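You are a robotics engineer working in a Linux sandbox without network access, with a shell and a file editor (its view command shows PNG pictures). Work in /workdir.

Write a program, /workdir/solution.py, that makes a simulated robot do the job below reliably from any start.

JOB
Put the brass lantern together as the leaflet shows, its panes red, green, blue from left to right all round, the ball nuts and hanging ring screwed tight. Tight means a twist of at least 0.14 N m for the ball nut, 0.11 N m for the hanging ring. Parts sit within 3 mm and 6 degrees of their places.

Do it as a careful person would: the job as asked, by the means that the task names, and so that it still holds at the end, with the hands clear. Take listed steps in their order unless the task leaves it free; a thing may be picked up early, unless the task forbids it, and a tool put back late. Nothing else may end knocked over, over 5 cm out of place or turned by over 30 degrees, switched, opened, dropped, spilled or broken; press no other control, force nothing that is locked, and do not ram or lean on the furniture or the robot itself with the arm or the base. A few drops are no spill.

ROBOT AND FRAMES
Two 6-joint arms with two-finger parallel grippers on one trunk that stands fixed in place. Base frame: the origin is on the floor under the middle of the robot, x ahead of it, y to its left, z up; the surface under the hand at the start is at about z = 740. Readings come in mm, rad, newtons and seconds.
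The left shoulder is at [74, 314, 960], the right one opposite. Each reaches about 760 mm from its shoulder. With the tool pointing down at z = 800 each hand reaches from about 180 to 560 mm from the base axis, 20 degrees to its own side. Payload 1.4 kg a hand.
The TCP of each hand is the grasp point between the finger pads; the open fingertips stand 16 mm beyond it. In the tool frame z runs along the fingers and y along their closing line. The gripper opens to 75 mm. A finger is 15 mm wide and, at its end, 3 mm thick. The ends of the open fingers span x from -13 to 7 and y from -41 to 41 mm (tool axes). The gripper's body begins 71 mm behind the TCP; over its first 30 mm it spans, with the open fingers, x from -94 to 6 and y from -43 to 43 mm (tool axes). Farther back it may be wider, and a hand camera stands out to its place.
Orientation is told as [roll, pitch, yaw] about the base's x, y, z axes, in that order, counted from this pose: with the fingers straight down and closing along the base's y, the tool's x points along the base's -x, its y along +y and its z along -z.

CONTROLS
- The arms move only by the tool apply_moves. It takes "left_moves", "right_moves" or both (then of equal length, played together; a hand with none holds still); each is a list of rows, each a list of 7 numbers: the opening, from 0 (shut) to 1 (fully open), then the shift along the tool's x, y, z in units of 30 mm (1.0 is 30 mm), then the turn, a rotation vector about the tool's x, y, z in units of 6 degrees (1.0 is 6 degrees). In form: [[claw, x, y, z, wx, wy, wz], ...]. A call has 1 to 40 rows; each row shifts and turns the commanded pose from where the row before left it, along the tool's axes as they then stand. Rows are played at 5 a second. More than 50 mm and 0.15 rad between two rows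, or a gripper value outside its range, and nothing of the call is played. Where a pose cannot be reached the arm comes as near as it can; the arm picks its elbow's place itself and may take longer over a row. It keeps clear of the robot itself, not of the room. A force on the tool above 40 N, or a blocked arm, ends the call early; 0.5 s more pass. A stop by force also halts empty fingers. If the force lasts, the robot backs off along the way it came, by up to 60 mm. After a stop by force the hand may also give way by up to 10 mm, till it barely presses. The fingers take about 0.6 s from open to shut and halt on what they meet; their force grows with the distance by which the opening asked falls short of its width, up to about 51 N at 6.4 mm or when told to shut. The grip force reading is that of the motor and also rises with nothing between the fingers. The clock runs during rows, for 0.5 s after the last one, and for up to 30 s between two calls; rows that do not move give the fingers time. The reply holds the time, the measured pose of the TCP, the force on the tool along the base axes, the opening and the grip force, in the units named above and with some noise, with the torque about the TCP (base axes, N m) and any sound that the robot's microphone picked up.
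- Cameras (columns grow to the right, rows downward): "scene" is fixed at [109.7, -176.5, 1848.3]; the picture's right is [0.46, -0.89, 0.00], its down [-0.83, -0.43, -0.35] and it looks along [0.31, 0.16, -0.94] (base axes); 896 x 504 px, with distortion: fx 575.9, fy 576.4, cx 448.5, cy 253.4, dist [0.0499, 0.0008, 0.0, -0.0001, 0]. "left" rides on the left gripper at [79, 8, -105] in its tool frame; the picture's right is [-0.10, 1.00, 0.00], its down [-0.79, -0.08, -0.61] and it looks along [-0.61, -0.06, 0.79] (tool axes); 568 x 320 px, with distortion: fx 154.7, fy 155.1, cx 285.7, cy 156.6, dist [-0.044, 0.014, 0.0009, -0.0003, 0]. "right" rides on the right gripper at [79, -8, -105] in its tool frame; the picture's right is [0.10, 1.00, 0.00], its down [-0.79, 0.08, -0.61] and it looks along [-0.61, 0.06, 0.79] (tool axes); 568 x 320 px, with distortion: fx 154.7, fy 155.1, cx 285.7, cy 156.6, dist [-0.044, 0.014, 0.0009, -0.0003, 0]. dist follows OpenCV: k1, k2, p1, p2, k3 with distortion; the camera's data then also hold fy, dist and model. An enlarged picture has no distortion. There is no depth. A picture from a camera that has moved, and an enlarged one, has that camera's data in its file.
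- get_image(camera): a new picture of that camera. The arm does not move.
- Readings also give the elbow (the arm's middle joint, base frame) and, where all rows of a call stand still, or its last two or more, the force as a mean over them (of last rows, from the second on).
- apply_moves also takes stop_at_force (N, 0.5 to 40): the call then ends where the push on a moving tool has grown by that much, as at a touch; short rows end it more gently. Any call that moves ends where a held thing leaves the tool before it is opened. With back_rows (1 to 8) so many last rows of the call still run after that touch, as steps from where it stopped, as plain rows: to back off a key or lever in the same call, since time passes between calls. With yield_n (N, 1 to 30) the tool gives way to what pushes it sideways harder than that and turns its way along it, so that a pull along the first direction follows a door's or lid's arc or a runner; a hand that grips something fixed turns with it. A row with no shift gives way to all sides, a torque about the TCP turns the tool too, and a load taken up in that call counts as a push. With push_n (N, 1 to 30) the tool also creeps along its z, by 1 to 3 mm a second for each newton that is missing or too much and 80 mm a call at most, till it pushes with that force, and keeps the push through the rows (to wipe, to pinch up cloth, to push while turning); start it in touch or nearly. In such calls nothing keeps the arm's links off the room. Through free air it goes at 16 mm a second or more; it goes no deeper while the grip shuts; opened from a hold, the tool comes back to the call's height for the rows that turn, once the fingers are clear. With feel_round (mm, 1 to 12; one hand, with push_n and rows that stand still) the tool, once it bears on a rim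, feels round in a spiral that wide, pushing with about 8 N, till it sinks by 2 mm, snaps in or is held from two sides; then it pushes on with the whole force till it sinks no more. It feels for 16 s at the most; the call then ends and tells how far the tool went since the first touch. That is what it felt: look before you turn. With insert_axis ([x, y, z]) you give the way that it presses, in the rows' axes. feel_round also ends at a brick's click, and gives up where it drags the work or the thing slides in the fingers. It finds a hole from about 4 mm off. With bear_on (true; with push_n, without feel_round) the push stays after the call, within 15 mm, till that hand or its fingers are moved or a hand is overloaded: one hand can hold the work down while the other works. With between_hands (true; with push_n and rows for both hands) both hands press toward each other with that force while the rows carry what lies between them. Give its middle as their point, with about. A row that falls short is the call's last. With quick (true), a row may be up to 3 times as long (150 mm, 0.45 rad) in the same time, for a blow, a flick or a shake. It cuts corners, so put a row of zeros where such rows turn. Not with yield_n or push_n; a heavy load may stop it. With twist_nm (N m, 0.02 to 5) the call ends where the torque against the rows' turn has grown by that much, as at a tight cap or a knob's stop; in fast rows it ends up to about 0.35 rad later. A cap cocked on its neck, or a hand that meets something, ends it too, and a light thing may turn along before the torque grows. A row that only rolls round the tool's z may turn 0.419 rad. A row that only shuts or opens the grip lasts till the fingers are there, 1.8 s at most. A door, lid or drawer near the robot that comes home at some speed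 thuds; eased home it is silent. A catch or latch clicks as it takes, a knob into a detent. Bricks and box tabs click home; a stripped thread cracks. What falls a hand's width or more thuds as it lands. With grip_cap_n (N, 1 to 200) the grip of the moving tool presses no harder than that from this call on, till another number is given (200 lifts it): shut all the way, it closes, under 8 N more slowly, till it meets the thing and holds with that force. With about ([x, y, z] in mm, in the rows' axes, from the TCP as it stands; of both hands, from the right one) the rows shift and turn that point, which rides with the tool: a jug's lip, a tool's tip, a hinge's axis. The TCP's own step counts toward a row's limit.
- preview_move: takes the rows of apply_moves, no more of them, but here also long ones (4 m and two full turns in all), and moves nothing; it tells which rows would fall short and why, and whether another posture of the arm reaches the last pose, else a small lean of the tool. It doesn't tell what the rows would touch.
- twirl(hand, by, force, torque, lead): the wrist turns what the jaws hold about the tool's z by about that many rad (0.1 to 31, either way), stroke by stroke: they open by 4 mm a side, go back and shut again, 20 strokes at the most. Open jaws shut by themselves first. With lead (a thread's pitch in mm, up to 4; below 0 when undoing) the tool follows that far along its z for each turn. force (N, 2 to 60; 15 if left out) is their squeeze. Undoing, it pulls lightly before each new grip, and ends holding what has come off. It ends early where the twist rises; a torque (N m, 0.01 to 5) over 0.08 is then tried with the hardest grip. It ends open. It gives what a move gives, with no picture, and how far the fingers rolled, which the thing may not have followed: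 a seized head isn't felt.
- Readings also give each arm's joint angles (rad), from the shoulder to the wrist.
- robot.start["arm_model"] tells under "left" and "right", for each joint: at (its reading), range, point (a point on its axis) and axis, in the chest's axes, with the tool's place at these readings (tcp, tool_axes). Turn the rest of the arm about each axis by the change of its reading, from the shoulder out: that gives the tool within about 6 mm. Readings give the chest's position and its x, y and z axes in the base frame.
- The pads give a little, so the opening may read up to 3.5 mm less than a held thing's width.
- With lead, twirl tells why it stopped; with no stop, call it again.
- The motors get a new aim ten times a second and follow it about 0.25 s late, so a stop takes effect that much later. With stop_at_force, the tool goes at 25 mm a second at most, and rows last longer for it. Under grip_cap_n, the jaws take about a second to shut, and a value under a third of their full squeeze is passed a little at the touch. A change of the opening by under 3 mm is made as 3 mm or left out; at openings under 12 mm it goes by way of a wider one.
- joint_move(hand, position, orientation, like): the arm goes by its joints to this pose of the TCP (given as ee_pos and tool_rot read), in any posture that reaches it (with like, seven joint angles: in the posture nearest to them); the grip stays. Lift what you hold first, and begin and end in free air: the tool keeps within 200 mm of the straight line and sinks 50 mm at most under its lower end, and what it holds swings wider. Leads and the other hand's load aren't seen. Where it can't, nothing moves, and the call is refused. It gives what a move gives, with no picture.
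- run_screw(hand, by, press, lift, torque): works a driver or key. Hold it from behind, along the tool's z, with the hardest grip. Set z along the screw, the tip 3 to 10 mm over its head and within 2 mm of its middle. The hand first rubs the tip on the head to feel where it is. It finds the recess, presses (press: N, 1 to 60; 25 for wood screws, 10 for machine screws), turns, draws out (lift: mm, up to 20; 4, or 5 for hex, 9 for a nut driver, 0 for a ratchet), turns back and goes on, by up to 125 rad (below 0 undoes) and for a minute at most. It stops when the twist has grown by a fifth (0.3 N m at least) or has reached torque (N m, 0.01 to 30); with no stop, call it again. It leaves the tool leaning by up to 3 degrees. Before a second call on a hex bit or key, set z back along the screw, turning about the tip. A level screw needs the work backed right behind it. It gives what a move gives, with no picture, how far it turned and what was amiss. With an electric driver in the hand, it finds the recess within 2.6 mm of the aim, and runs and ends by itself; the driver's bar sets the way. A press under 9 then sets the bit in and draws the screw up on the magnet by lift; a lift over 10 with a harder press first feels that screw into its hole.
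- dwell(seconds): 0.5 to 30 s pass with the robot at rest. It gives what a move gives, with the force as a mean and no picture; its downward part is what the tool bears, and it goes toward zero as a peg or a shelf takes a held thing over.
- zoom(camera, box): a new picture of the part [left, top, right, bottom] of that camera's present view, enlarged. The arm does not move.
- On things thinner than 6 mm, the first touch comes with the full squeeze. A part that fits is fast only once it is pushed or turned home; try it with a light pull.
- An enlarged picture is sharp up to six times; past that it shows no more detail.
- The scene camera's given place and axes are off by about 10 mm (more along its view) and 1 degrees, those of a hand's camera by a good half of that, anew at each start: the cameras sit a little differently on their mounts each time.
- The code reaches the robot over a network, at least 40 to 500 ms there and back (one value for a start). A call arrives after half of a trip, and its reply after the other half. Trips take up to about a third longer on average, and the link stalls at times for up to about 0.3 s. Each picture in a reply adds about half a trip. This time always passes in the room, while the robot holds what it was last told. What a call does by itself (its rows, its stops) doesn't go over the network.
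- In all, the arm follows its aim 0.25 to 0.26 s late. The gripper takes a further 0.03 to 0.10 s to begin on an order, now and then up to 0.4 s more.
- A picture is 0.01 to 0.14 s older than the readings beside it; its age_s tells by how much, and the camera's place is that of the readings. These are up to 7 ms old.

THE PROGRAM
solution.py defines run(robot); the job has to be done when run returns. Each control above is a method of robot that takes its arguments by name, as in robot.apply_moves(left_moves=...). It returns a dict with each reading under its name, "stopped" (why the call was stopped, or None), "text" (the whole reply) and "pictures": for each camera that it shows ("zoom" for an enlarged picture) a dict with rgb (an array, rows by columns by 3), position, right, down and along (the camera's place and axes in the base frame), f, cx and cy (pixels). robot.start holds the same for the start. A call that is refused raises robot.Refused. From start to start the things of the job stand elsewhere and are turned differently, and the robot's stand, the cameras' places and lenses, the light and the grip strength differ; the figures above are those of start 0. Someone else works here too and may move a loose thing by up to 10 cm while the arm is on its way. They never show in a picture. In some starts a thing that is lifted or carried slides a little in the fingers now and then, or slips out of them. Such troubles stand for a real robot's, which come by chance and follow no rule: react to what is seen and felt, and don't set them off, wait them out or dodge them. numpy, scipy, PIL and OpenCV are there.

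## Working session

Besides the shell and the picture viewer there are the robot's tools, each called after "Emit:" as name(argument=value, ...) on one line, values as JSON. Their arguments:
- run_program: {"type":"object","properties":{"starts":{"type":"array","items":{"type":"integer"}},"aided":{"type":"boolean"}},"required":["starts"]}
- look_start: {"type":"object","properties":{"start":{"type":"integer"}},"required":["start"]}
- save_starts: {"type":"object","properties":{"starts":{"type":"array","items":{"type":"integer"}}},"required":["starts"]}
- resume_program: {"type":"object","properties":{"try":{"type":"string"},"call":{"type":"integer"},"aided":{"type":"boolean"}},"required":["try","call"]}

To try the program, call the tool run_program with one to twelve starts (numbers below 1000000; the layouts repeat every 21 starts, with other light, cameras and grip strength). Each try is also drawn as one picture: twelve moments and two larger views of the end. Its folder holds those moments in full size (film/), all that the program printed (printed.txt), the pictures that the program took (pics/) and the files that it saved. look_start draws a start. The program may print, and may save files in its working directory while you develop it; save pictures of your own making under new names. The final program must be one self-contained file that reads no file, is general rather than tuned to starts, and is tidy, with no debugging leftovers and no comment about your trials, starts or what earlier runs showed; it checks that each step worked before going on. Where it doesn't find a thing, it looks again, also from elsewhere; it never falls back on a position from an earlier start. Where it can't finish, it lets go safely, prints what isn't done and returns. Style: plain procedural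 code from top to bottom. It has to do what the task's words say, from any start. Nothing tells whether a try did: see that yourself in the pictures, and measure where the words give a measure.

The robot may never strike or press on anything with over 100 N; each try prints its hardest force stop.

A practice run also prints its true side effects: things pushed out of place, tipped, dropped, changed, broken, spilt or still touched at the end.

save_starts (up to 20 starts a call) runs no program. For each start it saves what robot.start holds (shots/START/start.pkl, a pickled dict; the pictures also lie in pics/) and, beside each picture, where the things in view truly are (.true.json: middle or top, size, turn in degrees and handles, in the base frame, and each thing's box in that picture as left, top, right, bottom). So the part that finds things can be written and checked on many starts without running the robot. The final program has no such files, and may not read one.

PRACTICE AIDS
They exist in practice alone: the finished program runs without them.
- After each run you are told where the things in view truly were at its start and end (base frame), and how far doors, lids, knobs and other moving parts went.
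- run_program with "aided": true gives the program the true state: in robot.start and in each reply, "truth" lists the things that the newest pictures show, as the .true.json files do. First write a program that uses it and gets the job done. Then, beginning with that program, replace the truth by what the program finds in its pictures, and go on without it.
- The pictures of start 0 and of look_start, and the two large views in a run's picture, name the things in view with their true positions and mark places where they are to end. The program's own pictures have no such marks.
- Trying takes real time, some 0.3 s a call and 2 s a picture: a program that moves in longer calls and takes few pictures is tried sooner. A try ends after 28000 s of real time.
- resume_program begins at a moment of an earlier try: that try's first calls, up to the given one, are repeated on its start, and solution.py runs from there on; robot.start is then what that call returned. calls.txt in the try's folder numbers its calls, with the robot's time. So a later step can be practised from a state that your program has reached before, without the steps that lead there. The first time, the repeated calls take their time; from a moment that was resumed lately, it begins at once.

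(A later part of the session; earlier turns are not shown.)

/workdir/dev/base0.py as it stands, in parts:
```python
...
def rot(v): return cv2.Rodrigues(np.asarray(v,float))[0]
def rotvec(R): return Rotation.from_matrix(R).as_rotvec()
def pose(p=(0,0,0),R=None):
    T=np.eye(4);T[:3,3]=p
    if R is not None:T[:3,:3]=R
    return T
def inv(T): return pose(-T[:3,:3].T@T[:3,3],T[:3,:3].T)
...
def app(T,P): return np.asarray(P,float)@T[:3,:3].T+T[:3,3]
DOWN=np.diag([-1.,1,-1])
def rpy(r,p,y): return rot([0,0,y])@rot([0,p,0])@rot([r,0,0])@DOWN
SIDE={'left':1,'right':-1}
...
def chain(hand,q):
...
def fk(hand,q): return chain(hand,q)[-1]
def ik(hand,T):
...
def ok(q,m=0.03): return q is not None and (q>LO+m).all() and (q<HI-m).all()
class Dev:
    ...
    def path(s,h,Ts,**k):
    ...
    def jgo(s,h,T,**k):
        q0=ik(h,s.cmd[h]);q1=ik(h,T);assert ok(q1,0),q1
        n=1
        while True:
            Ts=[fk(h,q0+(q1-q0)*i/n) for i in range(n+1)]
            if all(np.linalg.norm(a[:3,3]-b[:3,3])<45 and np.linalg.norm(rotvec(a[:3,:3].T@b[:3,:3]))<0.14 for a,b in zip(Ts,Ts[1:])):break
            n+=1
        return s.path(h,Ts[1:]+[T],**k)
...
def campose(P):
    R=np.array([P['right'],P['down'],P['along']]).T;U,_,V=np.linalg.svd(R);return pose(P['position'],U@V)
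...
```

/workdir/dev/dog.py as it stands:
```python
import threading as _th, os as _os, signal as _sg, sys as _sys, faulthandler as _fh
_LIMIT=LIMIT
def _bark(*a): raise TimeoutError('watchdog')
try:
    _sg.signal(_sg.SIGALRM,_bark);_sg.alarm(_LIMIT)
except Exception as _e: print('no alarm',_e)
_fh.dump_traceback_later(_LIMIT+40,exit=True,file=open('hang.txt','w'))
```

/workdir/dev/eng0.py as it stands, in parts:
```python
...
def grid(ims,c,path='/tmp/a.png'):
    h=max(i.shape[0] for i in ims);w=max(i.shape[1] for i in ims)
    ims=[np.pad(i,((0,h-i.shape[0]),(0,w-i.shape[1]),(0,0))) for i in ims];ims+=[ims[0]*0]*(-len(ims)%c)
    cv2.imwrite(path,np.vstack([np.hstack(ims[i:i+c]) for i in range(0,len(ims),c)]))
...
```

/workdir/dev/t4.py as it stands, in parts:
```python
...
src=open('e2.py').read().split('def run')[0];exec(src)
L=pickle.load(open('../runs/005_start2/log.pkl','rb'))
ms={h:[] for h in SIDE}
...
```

```bash
cd /workdir/dev; cat > t7.py <<'EOF'
from eng0 import *
from scipy.optimize import least_squares
L=pickle.load(open('../runs/004_start2/log.pkl','rb'))
p,ids,Ts=pickle.load(open('fit2.pkl','rb'))
for h in SIDE:
    D=[]
    for i,T in zip(ids,Ts):
        if L[i]['cam']!=h:continue
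        st=L[i]['state'];R=pose(st[h+'_ee_pos'],rpy(*st[h+'_tool_rot']));G=campose(L[i]);D.append((inv(R)@G,G,inv(T),np.delete(st[h+'_joint angles'],2),R))
    M=pose(np.mean([d[0][:3,3] for d in D],0),Rotation.from_matrix([d[0][:3,:3] for d in D]).mean().as_matrix())
    print(len(D),M.round(4).tolist(),L[ids[0]]['position'],L[ids[0]]['right'])
    print(np.array([(ik(h,G@inv(M))-q)*1000 for _,G,C,q,R in D])[:6]);print(np.array([(ik(h,R)-q)*1000 for _,G,C,q,R in D])[:6])
    for src in range(3):
        Q=[((ik(h,G@inv(M)),ik(h,R),q)[src],C) for _,G,C,q,R in D]
        sc=np.r_[[3]*6,[5]*3,[.6]*3,[10]*3,[1]*3]
        def res(x):
            out=[]
            for q,C in Q:
                B=pose([60,300*SIDE[h],960]);B=B@pose(x[12:15],rot(np.radians(x[15:18])))@inv(B)
                E=inv(C)@B@fk(h,q+np.radians(x[:6]))@M@pose(x[6:9],rot(np.radians(x[9:12])))
                out.append(np.r_[E[:3,3],np.degrees(rotvec(E[:3,:3]))*5])
            return np.r_[np.ravel(out),x/sc*.5]
        r=least_squares(res,np.zeros(18),loss='soft_l1');e=r.fun[:-18].reshape(-1,6)
        print(h,src,'rms',e.std(0)/[1,1,1,5,5,5],r.x.round(2).tolist())
for z in (880,900,920,940,960,980,1000,1010,1020,1030):
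    s='%d '%z
    for lim in (1.42,1.49,1.56):
        rr=[r for r in range(100,560,5) if (q:=ik('left',pose([60+r+44,300,z],DOWN))) is not None and q[3]<lim and q[1]>-1.4 and q[2]>.1]
        s+=' lim %.2f %s'%(lim,(rr[0],rr[-1]) if rr else None)
    print(s)
EOF
python3 t7.py; python3 -c "
import pickle
st=pickle.load(open('/workdir/shots/2/start.pkl','rb'));print(st['arm_model']['left'])"
```

```text
19 [[-0.0983, -0.7876, -0.6083, 79.1673], [0.9952, -0.077, -0.0611, 7.3436], [0.0013, -0.6113, 0.7914, -104.4295], [0.0, 0.0, 0.0, 1.0]] [ 408.6   59.1 1085.2] [-0.85  0.4  -0.35]
[[ 2.68 -0.38 -0.84  3.33  1.27  2.41]
 [ 0.64  0.37 -1.65  1.96  0.36  0.43]
 [ 0.27  1.36 -0.74  0.41 -0.55  1.05]
 [ 0.81 -0.19  0.54  2.62  1.47  2.2 ]
 [ 3.29  0.91 -0.81  3.43  0.24  4.11]
 [-0.1  -0.23  2.4  -0.34 -0.32 -0.23]]
[[ 1.02 -0.08 -1.32  0.55  0.65 -0.23]
 [ 0.25  0.19 -0.78  0.87  0.64  0.12]
 [ 0.04  0.89 -2.01  2.16  0.43  0.35]
 [-1.79 -1.15  0.63  0.55 -1.84 -1.75]
 [ 0.94  0.49 -1.03  1.19  0.08  1.51]
 [-0.13 -0.36  2.49 -1.16 -0.53  0.33]]
left 0 rms [0.54 0.62 0.52 0.08 0.16 0.07] [-0.07, 0.85, -0.03, 4.08, -1.32, -0.65, 1.83, -3.36, 4.08, -0.39, -0.25, -0.23, 15.81, 3.66, -0.44, 0.28, -0.72, 0.01]
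left 1 rms [0.51 0.55 0.53 0.09 0.15 0.1 ] [-0.06, 0.75, -0.03, 4.19, -1.41, -0.64, 2.28, -2.94, 3.36, -0.46, -0.2, -0.21, 16.25, 2.96, -1.18, 0.36, -0.64, 0.01]
left 2 rms [0.54 0.56 0.6  0.11 0.14 0.11] [-0.05, 0.71, -0.05, 4.26, -1.39, -0.61, 2.32, -3.05, 3.33, -0.46, -0.2, -0.21, 16.42, 2.9, -1.34, 0.36, -0.63, 0.01]
22 [[0.0964, -0.7879, -0.6082, 78.6899], [0.9953, 0.0763, 0.0589, -7.2993], [0.0, -0.6111, 0.7916, -104.4674], [0.0, 0.0, 0.0, 1.0]] [ 408.6   59.1 1085.2] [-0.85  0.4  -0.35]
[[ 1.84  5.48 -8.84  5.33 -1.85  1.4 ]
 [ 2.41  2.9  -1.92  1.24  0.87  1.48]
 [ 0.74  1.68 -3.07  1.92 -0.12  0.15]
 [ 0.95  0.98 -1.8  -0.98  0.07  1.96]
 [ 1.23  0.1  -1.01  1.02  0.41  1.57]
 [ 3.    0.23 -0.68  3.45  2.05  1.61]]
[[ 1.44 -0.31 -0.58 -0.2   0.15  0.69]
 [ 1.34  2.46 -1.76  0.21  0.27  0.49]
 [-0.06  0.63 -2.06  2.64 -0.62 -0.64]
 [ 0.07  0.2  -1.39  0.67 -0.3  -0.15]
 [ 0.24 -1.79  1.74 -1.88  0.17  1.27]
 [ 0.24 -1.21  2.07 -0.02  1.19 -2.  ]]
right 0 rms [0.61 0.57 0.58 0.07 0.13 0.06] [-0.12, 0.0, 0.48, -2.81, -0.77, -0.32, 3.45, -3.25, 7.16, 0.26, 0.22, 0.02, -10.57, -2.77, 1.47, -0.02, -0.28, -0.01]
right 1 rms [0.56 0.59 0.53 0.09 0.12 0.07] [-0.14, -0.06, 0.4, -2.69, -0.83, -0.36, 3.06, -3.36, 6.45, 0.18, 0.2, 0.02, -9.95, -1.71, 1.51, -0.07, -0.13, -0.02]
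right 2 rms [0.56 0.66 0.51 0.09 0.13 0.09] [-0.14, -0.03, 0.32, -2.61, -0.77, -0.37, 3.05, -3.26, 6.45, 0.19, 0.21, 0.02, -9.96, -1.53, 1.03, -0.02, -0.17, -0.02]
880  lim 1.42 (100, 405) lim 1.49 (100, 415) lim 1.56 (100, 420)
900  lim 1.42 (100, 390) lim 1.49 (100, 400) lim 1.56 (100, 410)
920  lim 1.42 (100, 375) lim 1.49 (100, 390) lim 1.56 (100, 395)
940  lim 1.42 (100, 355) lim 1.49 (100, 370) lim 1.56 (100, 385)
960  lim 1.42 (100, 330) lim 1.49 (100, 350) lim 1.56 (100, 365)
980  lim 1.42 (100, 295) lim 1.49 (100, 325) lim 1.56 (100, 345)
1000  lim 1.42 (130, 240) lim 1.49 (100, 290) lim 1.56 (100, 315)
1010  lim 1.42 None lim 1.49 (100, 265) lim 1.56 (100, 300)
1020  lim 1.42 None lim 1.49 (140, 225) lim 1.56 (100, 280)
1030  lim 1.42 None lim 1.49 None lim 1.56 (105, 250)
{'at': [-0.6079, 0.07453, 0.0, 1.74341, 1.32348, 1.57795, -0.6079], 'range': [[-2.58309, 3.01942], [-1.53589, 2.05949], [0.0, 0.0], [0.03491, 3.05433], [-1.53589, 1.53589], [0.03491, 3.10669], [-2.05949, 2.05949]], 'point': [[60.0, 300.0, -40.9], [76.4, 311.4, 0.0], [76.4, 311.4, 0.0], [92.6, 322.6, 263.3], [299.6, 466.7, 261.5], [332.1, 489.3, 187.5], [299.5, 466.9, 152.2]], 'axis': [[0.0, 0.0, -1.0], [-0.5711, 0.8209, 0.0], [0.0, 0.0, 0.0], [-0.5711, 0.8209, 0.0], [-0.5711, 0.8209, 0.0], [0.8209, 0.5711, 0.0002], [0.0039, -0.006, 1.0]], 'slides': [False, False, False, False, False, False, False], 'tcp': [255.0, 467.7, 21.4], 'tool_axes': [[-1.0, 0.0001, 0.0039], [0.0001, 1.0, 0.006], [-0.0039, 0.006, -1.0]]}
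```

```bash
cd /workdir/dev; cat > e4.py <<'EOF'
def run(robot):
    d=Dev(robot);out=[];rng=np.random.default_rng(0)
    h='left'
    d.jgo(h,pose([350,200,950],rpy(0,0,0)))
    for i in range(20000):
        if len(out)>=450:break
        T=pose([rng.uniform(120,380),rng.uniform(-150,350),rng.uniform(760,1000)],rot([rng.uniform(-.7,.7),0,0])@rot([0,rng.uniform(-1.3,.4),0])@rpy(0,0,rng.uniform(-3.14,3.14)))
        q=ik(h,T)
        if not ok(q,.08):continue
        c=chain(h,q)
        if min(x[0,3] for x in c[3:])>200 and app(T,[85,0,-118])[0]>180:continue
        D=inv(d.cmd[h])@T
        r=robot.preview_move(**{h+'_moves':[[1.,*map(float,D[:3,3]/30),*map(float,rotvec(D[:3,:3])/np.radians(6))]]})
        out.append((q,r['text']))
    pickle.dump(out,open('probe.pkl','wb'))
EOF
(echo LIMIT=500; cat dog.py base0.py e4.py) > ../solution.py; rm /tmp/a.png
python3 - <<'EOF'
import pickle,cv2,numpy as np,sys
sys.path.insert(0,'/workdir/dev')
from eng0 import *
grid([pickle.load(open(f'/workdir/shots/{s}/start.pkl','rb'))['pictures']['left']['rgb'][:170,60:508,::-1] for s in range(20)],4)
EOF
```

```text
(no output)
```

Emit:
run_program(starts=[2])

```text
start 2: the program ran to its end; ended at 141 s after 451 calls; force stops 0; side effects: none; picture: runs/007_start2/film.png
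truly, at the start (base frame, mm): lantern frame middle [530.0, -70.0, 818.0], turned -90.0 degrees; lantern pane middle [455.0, 260.0, 803.0], turned -90.0 degrees; lantern pane middle [455.0, 175.0, 803.0], turned -90.0 degrees; lantern pane middle [535.0, 260.0, 803.0], turned -90.0 degrees; lantern pane middle [455.0, 90.0, 803.0], turned -90.0 degrees; lantern pane middle [535.0, 175.0, 803.0], turned -90.0 degrees; lantern pane middle [535.0, 90.0, 803.0], turned -90.0 degrees; candle cup middle [454.0, -217.0, 760.0], turned -89.0 degrees; lantern candle middle [540.0, -215.0, 780.0], turned -89.0 degrees; crown plate middle [502.0, -484.0, 760.0], turned -89.0 degrees; lantern dome middle [499.0, -323.0, 795.0], turned -59.0 degrees; ball nut middle [468.0, 341.0, 759.0], turned -87.0 degrees; ball nut middle [423.0, 367.0, 759.0], turned -90.0 degrees; ball nut middle [602.0, 335.0, 751.0], turned 26.0 degrees; hanging ring middle [569.0, 378.0, 755.0], turned 145.0 degrees; lantern parts board middle [500.0, -376.0, 748.0], turned -89.0 degrees
truly, at the end (base frame, mm): lantern frame middle [530.0, -70.0, 818.0], turned -90.0 degrees; lantern pane middle [455.0, 260.0, 803.0], turned -90.0 degrees; lantern pane middle [455.0, 175.0, 803.0], turned -90.0 degrees; lantern pane middle [535.0, 260.0, 803.0], turned -90.0 degrees; lantern pane middle [455.0, 90.0, 803.0], turned -90.0 degrees; lantern pane middle [535.0, 175.0, 803.0], turned -90.0 degrees; lantern pane middle [535.0, 90.0, 803.0], turned -90.0 degrees; candle cup middle [454.0, -217.0, 760.0], turned -89.0 degrees; lantern candle middle [540.0, -215.0, 780.0], turned -89.0 degrees; crown plate middle [502.0, -484.0, 760.0], turned -89.0 degrees; lantern dome middle [499.0, -323.0, 795.0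], turned -59.0 degrees; ball nut middle [468.0, 341.0, 759.0], turned -87.0 degrees; ball nut middle [423.0, 367.0, 759.0], turned -90.0 degrees; ball nut middle [602.0, 335.0, 751.0], turned 26.0 degrees; hanging ring middle [569.0, 378.0, 755.0], turned 145.0 degrees; pane rack board middle [495.0, 230.0, 754.0], turned -90.0 degrees
```

View /tmp/a.png

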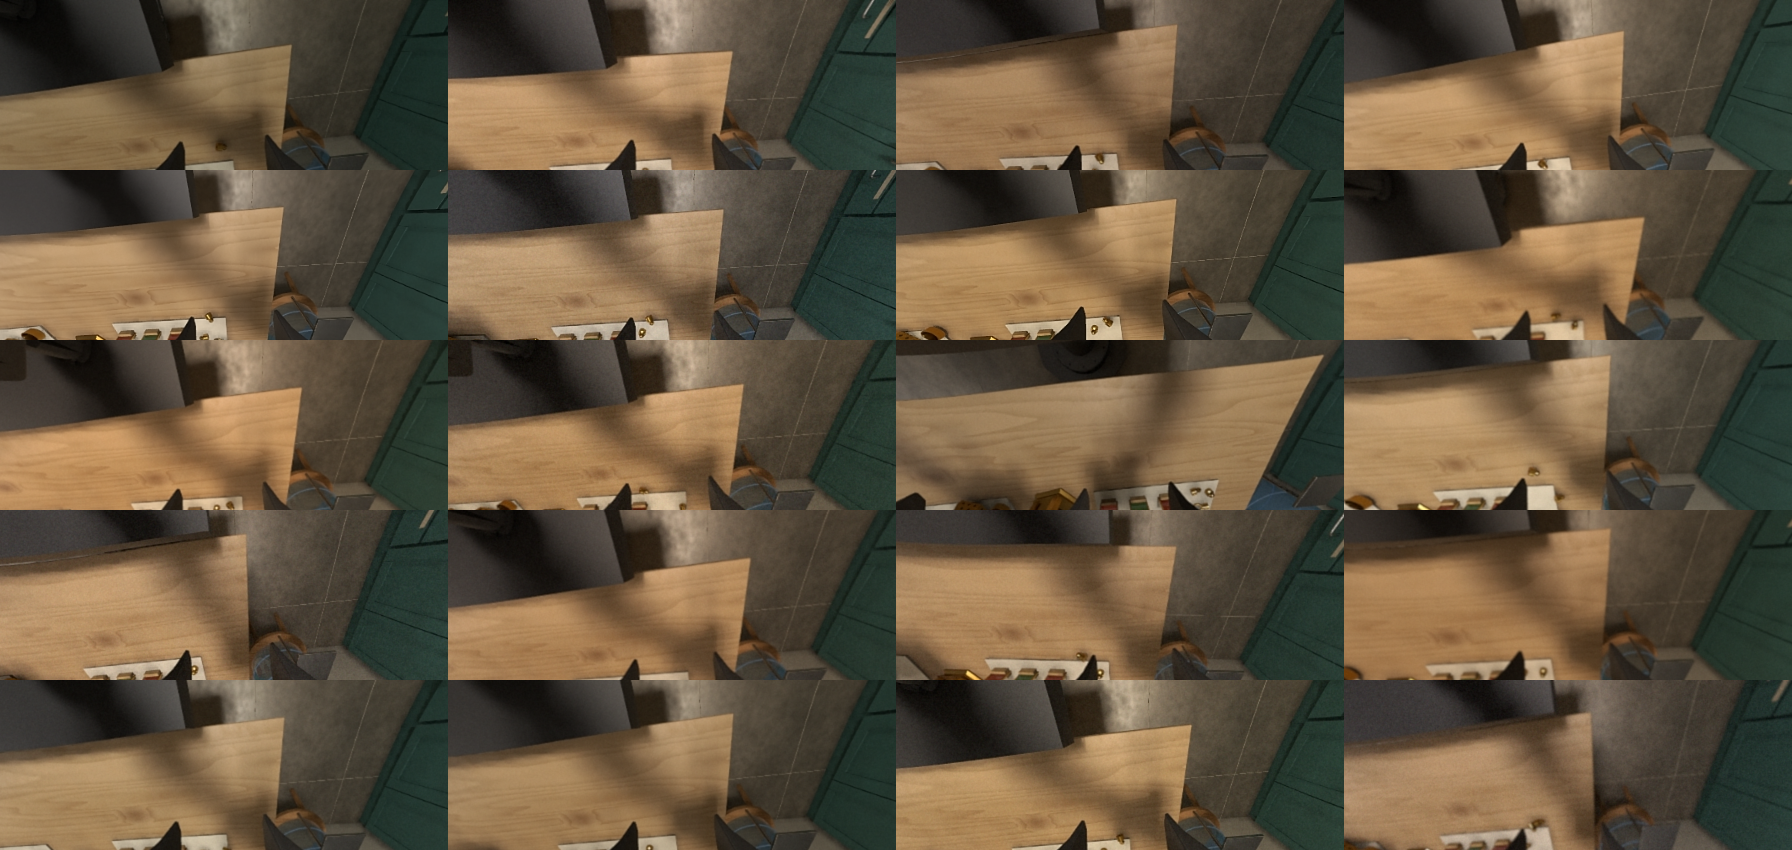

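```bash
cd /workdir/dev; cat > t8.py <<'EOF'
from eng0 import *
import collections,re
o=pickle.load(open('../runs/007_start2/probe.pkl','rb'))
print(collections.Counter(re.sub(r'[-0-9.]+','',t)[:170] for q,t in o))
bad=np.array(['no clear posture' in t for q,t in o]);path=np.array(['short' in t for q,t in o])&~bad
def pts(q):
    c=chain('left',q);T=c[-1]
    P=[(app(T,[x,y,z]),8) for x in(-90,0) for y in(-55,55) for z in(-60,)]+[(app(T,[x,y,-80]),10) for x in(-85,0) for y in(-38,38)]+[(app(T,[85,8,-118]),16),(app(T,[0,37,10]),6),(app(T,[0,-37,10]),6),(app(T,[-44,0,-110]),30),(app(T,[-44,0,-166]),35),(app(c[3],[0,0,0]),35),(app(c[3],[0,0,-37]),35)]+[(app(c[2],[x,0,60]),33) for x in(60,120,180)]
    return np.array([[*p,r] for p,r in P])
P=np.array([pts(q) for q,t in o])
def clear(b,P):
    d=np.stack([P[...,0]-b[0],abs(P[...,1])-b[1],P[...,2]-b[2]],-1);return (np.linalg.norm(np.maximum(d,0),axis=-1)+np.minimum(d.max(-1),0)-P[...,3]).min(-1)
from scipy.optimize import differential_evolution
f=lambda b:np.logaddexp(0,np.where(bad,1,-1)*np.minimum(clear(b[:3],P),clear(np.r_[b[3:5],2000],P))/3).sum()
r=differential_evolution(f,[(50,250),(100,500),(700,1100),(-50,150),(0,300)],seed=1);print(r.x,r.fun,bad.sum(),path.sum());b=r.x
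c=np.minimum(clear(b[:3],P),clear(np.r_[b[3:5],2000],P));print(np.sort(c[bad])[-15:],np.sort(c[~bad])[:15])
L=pickle.load(open('../runs/005_start2/log.pkl','rb'));ims=[]
for i in (0,6,11,16,21,25,29,31):
    x=cv2.GaussianBlur(L[i]['rgb'].astype(np.float32),(0,0),1);b=np.log((x[...,1]+6)/(x[...,2]+6))
    ims+=[L[i]['rgb'][...,::-1],cv2.applyColorMap(np.clip(b*200,0,255).astype(np.uint8),cv2.COLORMAP_JET)]
grid([cv2.resize(i,None,fx=.75,fy=.75) for i in ims],4)
EOF
rm /tmp/a.png; python3 t8.py
```

```text
Counter({'every row is in reach': 214, "left hand would fall short: row  (row : the arm would meet the robot's body; short by  mm and  rad; no clear posture reaches the last pose from here)": 136, "left hand would fall short: row  (row : the arm would meet the robot's body; short by  mm and  rad; no clear posture reaches the last pose from here; it does with the too": 76, 'left hand would fall short: row  (row : joint  at its end ( is at the shoulder); short by  mm and  rad; no clear posture reaches the last pose from here)': 13, 'left hand would fall short: row  (row : joint  at its end ( is at the shoulder); short by  mm and  rad; no clear posture reaches the last pose from here; it does with the': 7, 'left hand would fall short: row  (row : joint  at its end ( is at the shoulder); short by  mm and  rad; another posture of the arm reaches the last pose)': 3, "left hand would fall short: row  (row : the arm would meet the robot's body; short by  mm and  rad; another posture of the arm reaches the last pose)": 1})
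[164.5  466.66 866.03  -4.46 233.51] 255.90309532375463 232 4
[10.08 11.22 16.41 18.31 21.02 23.26 23.73 28.84 32.84 33.67 33.68 37.93 51.47 53.85 59.7 ] [-53.21 -39.05 -38.99 -24.89 -23.37  -6.81  -5.73  -4.85  -4.79  -3.07  -2.7   -2.37  -2.02  -1.89  -1.78]
```

View /tmp/a.png

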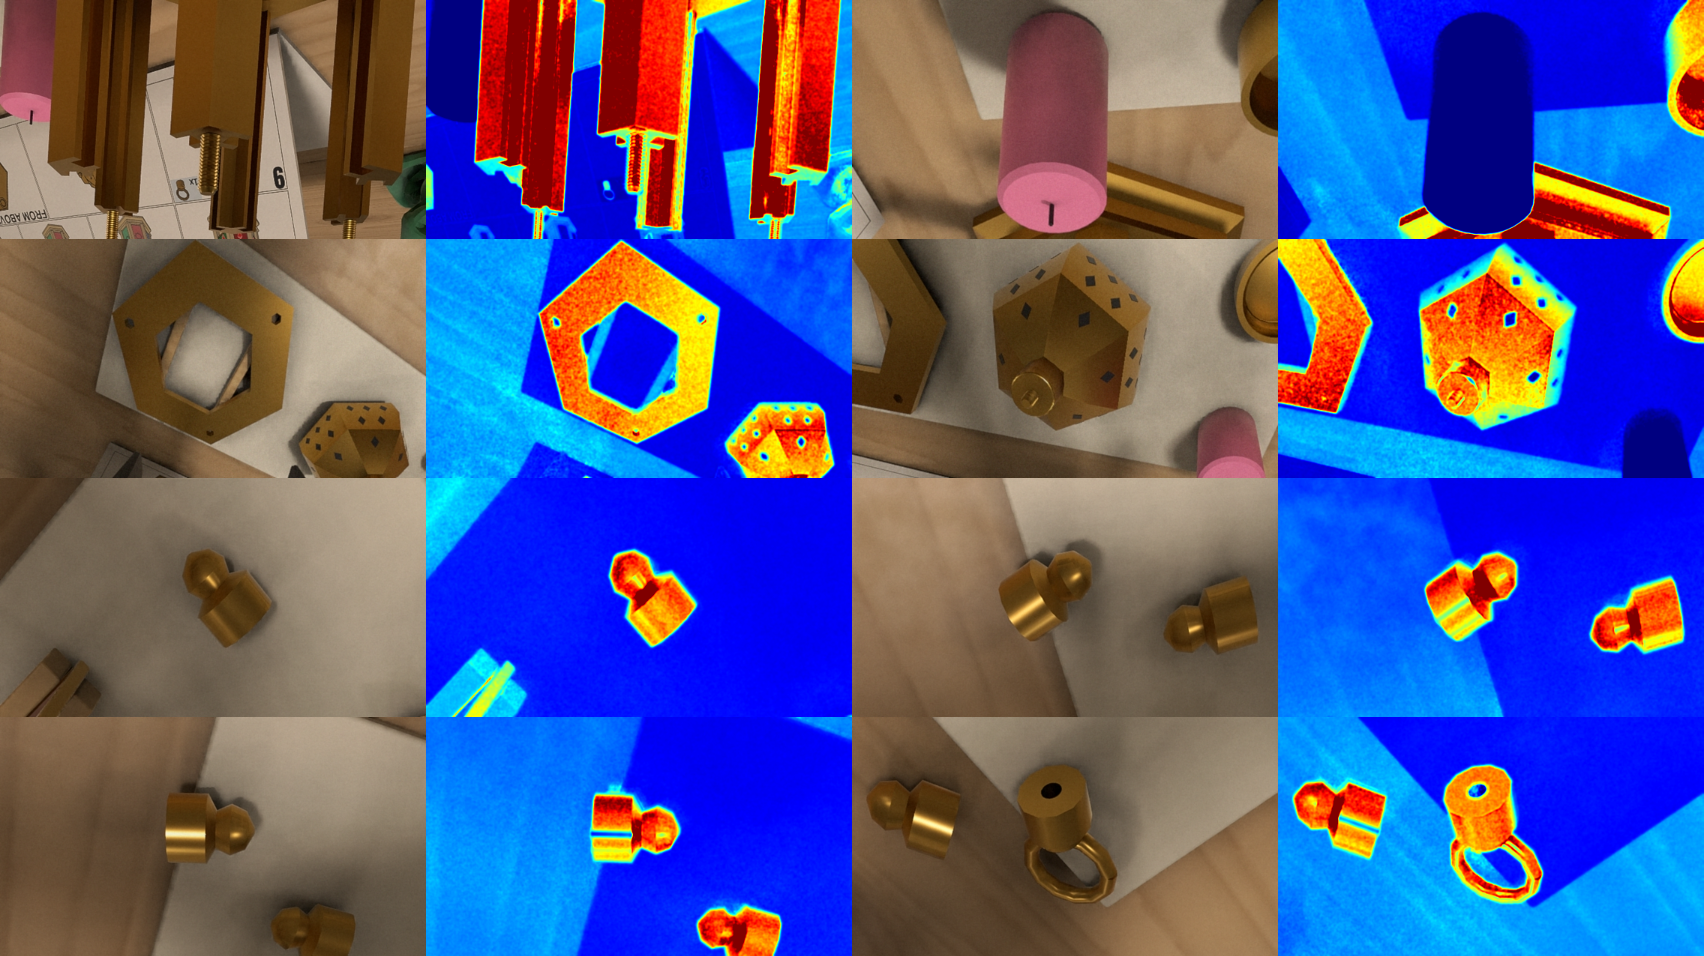

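```bash
cd /workdir/dev; cat > t8.py <<'EOF'
from eng0 import *
import collections,re
o=pickle.load(open('../runs/007_start2/probe.pkl','rb'))
for q,t in o:
    if 'its end' in t:print(q,t[42:110])
o=[x for x in o if 'its end' not in x[1] and 'another' not in x[1]]
bad=np.array(['no clear posture' in t for q,t in o])
def pts(q):
    c=chain('left',q);T=c[-1]
    P=[(app(T,[x,y,z]),8) for x in(-90,0) for y in(-55,55) for z in(-60,)]+[(app(T,[x,y,-80]),10) for x in(-85,0) for y in(-38,38)]+[(app(T,[85,8,-118]),16),(app(T,[0,37,10]),6),(app(T,[0,-37,10]),6),(app(T,[-44,0,-110]),30),(app(T,[-44,0,-166]),35),(app(c[3],[0,0,0]),35),(app(c[3],[0,0,-37]),35)]+[(app(c[2],[x,0,60]),33) for x in(60,120,180)]
    return np.array([[*p,r] for p,r in P])
P=np.array([pts(q) for q,t in o])
def clear(b,P,all=False):
    d=np.stack([P[...,0]-b[0],abs(P[...,1])-b[1],P[...,2]-b[2]],-1);d=(np.linalg.norm(np.maximum(d,0),axis=-1)+np.minimum(d.max(-1),0)-P[...,3]);return d if all else d.min(-1)
from scipy.optimize import differential_evolution
for skip in ([],[8]):
  Q=np.delete(P,skip,1)
  f=lambda b:np.minimum(np.logaddexp(0,np.where(bad,1,-1)*np.minimum(clear(b[:3],Q),clear(b[3:],Q))/3),5).sum()
  r=differential_evolution(f,[(50,250),(100,500),(700,1100),(-50,250),(0,400),(800,1500)],seed=1,popsize=30,tol=1e-3);print(r.x,r.fun,bad.sum());b=r.x
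  c=np.minimum(clear(b[:3],Q),clear(b[3:],Q));print(np.sort(c[bad])[-15:],np.sort(c[~bad])[:15])
  for i in np.flatnonzero(bad&(c>8)|~bad&(c<-8)):
    k=np.minimum(clear(b[:3],Q[i],1),clear(b[3:],Q[i],1)).argmin();print(bad[i],round(c[i]),k,Q[i,k],o[i][0])
EOF
python3 t8.py
```

```text
[ 1.71  0.37  2.46  0.8   1.98 -1.5 ] joint 6 at its end (1 is at the shoulder); short by 125.0 mm and 1.4
[ 1.38  0.62  1.94  1.27  1.46 -1.97] joint 6 at its end (1 is at the shoulder); short by 163.0 mm and 1.6
[ 1.69  0.26  2.39  0.1   2.56 -1.93] joint 6 at its end (1 is at the shoulder); short by 136.0 mm and 1.3
[ 1.56  1.15  1.3   0.97  2.69 -1.64] joint 6 at its end (1 is at the shoulder); short by 190.0 mm and 1.4
[ 1.77  0.46  2.5   0.58  2.29 -1.33] joint 6 at its end (1 is at the shoulder); short by 113.0 mm and 1.3
[ 1.69  0.42  1.94  0.47  2.3  -1.91] joint 6 at its end (1 is at the shoulder); short by 195.0 mm and 1.4
[ 1.52  0.44  2.08  0.97  2.66 -1.42] joint 6 at its end (1 is at the shoulder); short by 95.0 mm and 1.46
[ 1.99 -0.42  2.52  0.85  2.41 -1.61] joint 6 at its end (1 is at the shoulder); short by 108.0 mm and 1.1
[ 1.48  0.83  1.98  0.78  2.48 -1.69] joint 6 at its end (1 is at the shoulder); short by 121.0 mm and 1.3
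[ 1.27  0.13  2.2   0.35  1.69 -1.98] joint 6 at its end (1 is at the shoulder); short by 142.0 mm and 1.5
[ 1.6   0.27  2.95 -0.71  2.47 -1.88] joint 6 at its end (1 is at the shoulder); short by 90.0 mm and 1.29
[ 1.5   0.97  1.53  1.12  2.83 -1.98] joint 6 at its end (1 is at the shoulder); short by 132.0 mm and 1.0
[ 1.63  1.11  1.48  0.86  2.77 -1.58] joint 6 at its end (1 is at the shoulder); short by 184.0 mm and 1.4
[ 1.43  0.95  1.37  0.94  2.72 -1.39] joint 4 at its end (1 is at the shoulder); short by 171.0 mm and 1.5
[ 1.31  0.33  2.26  0.2   1.99 -1.95] joint 6 at its end (1 is at the shoulder); short by 135.0 mm and 1.5
[ 1.55  0.71  1.41  1.2   2.53 -1.36] joint 4 at its end (1 is at the shoulder); short by 159.0 mm and 1.4
[ 2.15  0.97  2.42  0.64  2.63 -0.68] joint 3 at its end (1 is at the shoulder); short by 132.0 mm and 1.3
[ 1.82  0.57  2.04  1.28  2.72 -1.13] joint 6 at its end (1 is at the shoulder); short by 120.0 mm and 1.2
[ 1.82  0.77  1.34  1.25  2.82 -1.  ] joint 4 at its end (1 is at the shoulder); short by 219.0 mm and 1.6
[ 1.71  0.59  2.25  0.8   2.55 -1.58] joint 6 at its end (1 is at the shoulder); short by 108.0 mm and 1.2
[ 2.11  0.93  2.34  0.79  2.39 -1.01] joint 3 at its end (1 is at the shoulder); short by 140.0 mm and 1.3
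[ 1.51  0.34  2.32  0.79  2.7  -1.74] joint 6 at its end (1 is at the shoulder); short by 74.0 mm and 1.20
[ 1.64 -0.1   2.91 -0.21  2.49 -1.88] joint 6 at its end (1 is at the shoulder); short by 83.0 mm and 1.25
[164.64 498.2  861.35  25.49 384.72 970.72] 119.87344739279011 212
[15.91 15.94 19.66 22.44 24.54 26.5  30.45 32.14 33.32 42.61 51.17 55.73 60.72 64.06 79.17] [-12.28  -9.23  -9.22  -6.2   -2.13  -0.16   0.38   0.96   1.16   1.44   1.61   1.98   2.11   2.66   2.71]
True 10 10 [180.58 199.38 863.83   6.  ] [ 1.18 -0.02  2.39  1.08  2.28  0.54]
True 32 8 [  29.86  151.2  1018.66   16.  ] [ 0.93 -0.53  2.43  1.35  1.81  1.47]
True 20 2 [182.7  217.48 882.3    8.  ] [ 0.67 -0.11  2.54  0.77  2.18  0.13]
True 43 0 [ 84.76 171.45 911.96   8.  ] [ 1.22 -0.09  2.44  1.31  1.99 -0.46]
False -9 0 [  6.14 -55.7  969.5    8.  ] [ 1.66  0.31  1.67  0.96  1.94 -1.13]
True 13 9 [166.59 310.74 880.32   6.  ] [-0.64 -0.43  2.55  1.45  1.09 -1.88]
True 30 2 [ 61.72 145.95 983.59   8.  ] [ 1.54 -0.53  2.36  1.11  2.1   0.3 ]
True 22 0 [ 55.92 175.18 965.44   8.  ] [ 0.98 -0.48  2.51  1.3   1.55 -0.83]
True 25 12 [  53.8   165.58 1023.1    35.  ] [ 1.62 -0.61  2.77  0.59  2.75  0.03]
True 79 8 [120.66 256.1  961.48  16.  ] [ 0.75 -0.42  2.52  0.79  2.5   0.45]
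False -12 8 [  29.2  -130.16  934.03   16.  ] [1.51 0.7  1.22 1.22 2.36 1.53]
True 26 8 [ 62.7  240.04 991.25  16.  ] [ 0.68 -0.72  2.49  1.11  2.09  0.73]
True 56 8 [ 96.01 301.95 983.76  16.  ] [-1.01 -0.77  2.6   0.9   0.52 -0.14]
True 33 9 [168.29 242.32 900.5    6.  ] [-0.22 -0.93  2.66  1.16  1.39  1.75]
True 64 8 [105.54 329.15 971.43  16.  ] [-0.05 -0.82  2.62  0.71  1.69 -0.1 ]
True 51 3 [  71.57  338.32 1007.84    8.  ] [-0.73 -1.16  2.42  1.35  1.44  0.37]
True 61 8 [ 99.86 347.66 989.56  16.  ] [ 1.09 -1.19  2.71  0.88  2.52 -0.18]
True 16 3 [148.4  364.56 885.29   8.  ] [-1.07 -0.81  2.9   0.65  0.72  0.07]
True 9 12 [  54.01  244.64 1004.52   35.  ] [ 1.68 -0.71  2.87  1.37  2.37 -0.47]
True 16 10 [115.04 293.9  883.25   6.  ] [ 0.55 -0.69  2.62  1.2   1.82 -0.35]
False -9 12 [ 36.85  18.39 993.85  35.  ] [ 1.65  0.19  2.27  0.53  2.33 -1.05]
[ 164.38  487.15  873.25  -26.02  191.66 1107.75] 171.7566492148473 212
[28.77 28.99 30.71 31.58 31.6  35.38 40.01 52.59 54.73 55.08 55.94 64.09 83.01 86.39 87.55] [-12.95 -10.28  -9.45  -7.92  -5.26  -5.18  -4.96  -3.79  -2.55  -1.87  -1.81  -1.77  -0.54  -0.44   1.97]
True 26 7 [194.95  27.72 891.89  10.  ] [1.26 0.46 1.96 0.84 2.59 1.83]
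True 55 7 [229.1  249.37 842.72  10.  ] [ 0.39 -0.03  2.86 -0.21  1.92  0.95]
True 10 9 [180.58 199.38 863.83   6.  ] [ 1.18 -0.02  2.39  1.08  2.28  0.54]
True 29 9 [141.83 181.26 908.24   6.  ] [ 0.93 -0.53  2.43  1.35  1.81  1.47]
True 12 2 [182.7  217.48 882.3    8.  ] [ 0.67 -0.11  2.54  0.77  2.18  0.13]
True 31 0 [ 84.76 171.45 911.96   8.  ] [ 1.22 -0.09  2.44  1.31  1.99 -0.46]
True 13 11 [198.07 118.02 907.6   35.  ] [ 0.92  0.33  2.7  -0.39  2.13 -0.18]
True 35 2 [202.67 -61.44 893.62   8.  ] [ 1.    0.29  2.33 -0.18  1.52  0.65]
False -10 0 [115.28 -90.63 870.96   8.  ] [ 1.39  0.71  1.47  0.97  1.98 -1.13]
False -9 9 [158.98  10.77 869.79   6.  ] [1.01 0.2  2.03 0.95 1.49 0.98]
True 32 3 [ 203.98 -112.5   841.49    8.  ] [1.18 1.25 0.66 1.42 1.78 1.65]
True 11 11 [168.55  39.75 919.5   35.  ] [ 1.18  0.4   2.5  -0.34  2.47  1.27]
True 53 9 [112.01 141.88 931.84   6.  ] [ 1.54 -0.53  2.36  1.11  2.1   0.3 ]
True 14 8 [158.02 251.34 893.05   6.  ] [ 0.98 -0.48  2.51  1.3   1.55 -0.83]
True 40 2 [130.12 164.55 921.26   8.  ] [ 1.62 -0.61  2.77  0.59  2.75  0.03]
True 83 2 [227.15 203.97 939.14   8.  ] [ 0.75 -0.42  2.52  0.79  2.5   0.45]
True 29 6 [202.8  -44.93 878.42  10.  ] [1.28 0.44 2.05 0.24 2.51 0.36]
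True 32 11 [185.02  16.87 936.54  35.  ] [1.16 0.49 2.14 0.62 2.63 1.88]
True 55 9 [205.19 231.98 918.69   6.  ] [ 0.68 -0.72  2.49  1.11  2.09  0.73]
True 26 9 [145.46 242.84 905.71   6.  ] [ 0.42 -1.35  2.68  1.17  1.68 -0.03]
True 24 7 [198.6   38.13 861.72  10.  ] [1.11 0.66 1.82 0.9  2.04 1.38]
True 64 14 [  11.83  222.49 1191.66   33.  ] [-1.01 -0.77  2.6   0.9   0.52 -0.14]
True 22 8 [168.29 242.32 900.5    6.  ] [-0.22 -0.93  2.66  1.16  1.39  1.75]
True 88 9 [250.21 297.78 910.44   6.  ] [-0.05 -0.82  2.62  0.71  1.69 -0.1 ]
True 86 2 [156.5  243.4  967.64   8.  ] [ 1.09 -1.19  2.71  0.88  2.52 -0.18]
True 20 11 [ 188.62 -122.03  922.28   35.  ] [1.28 0.79 1.7  0.13 2.5  0.91]
True 56 11 [  63.85  205.55 1097.33   35.  ] [ 1.53 -0.76  2.49  1.34  2.6   1.19]
False -13 0 [ 61.41  21.71 868.3    8.  ] [ 1.65  0.19  2.27  0.53  2.33 -1.05]
True 17 0 [140.62 257.65 897.77   8.  ] [ 1.56 -0.78  2.93  0.9   2.79 -1.37]
```

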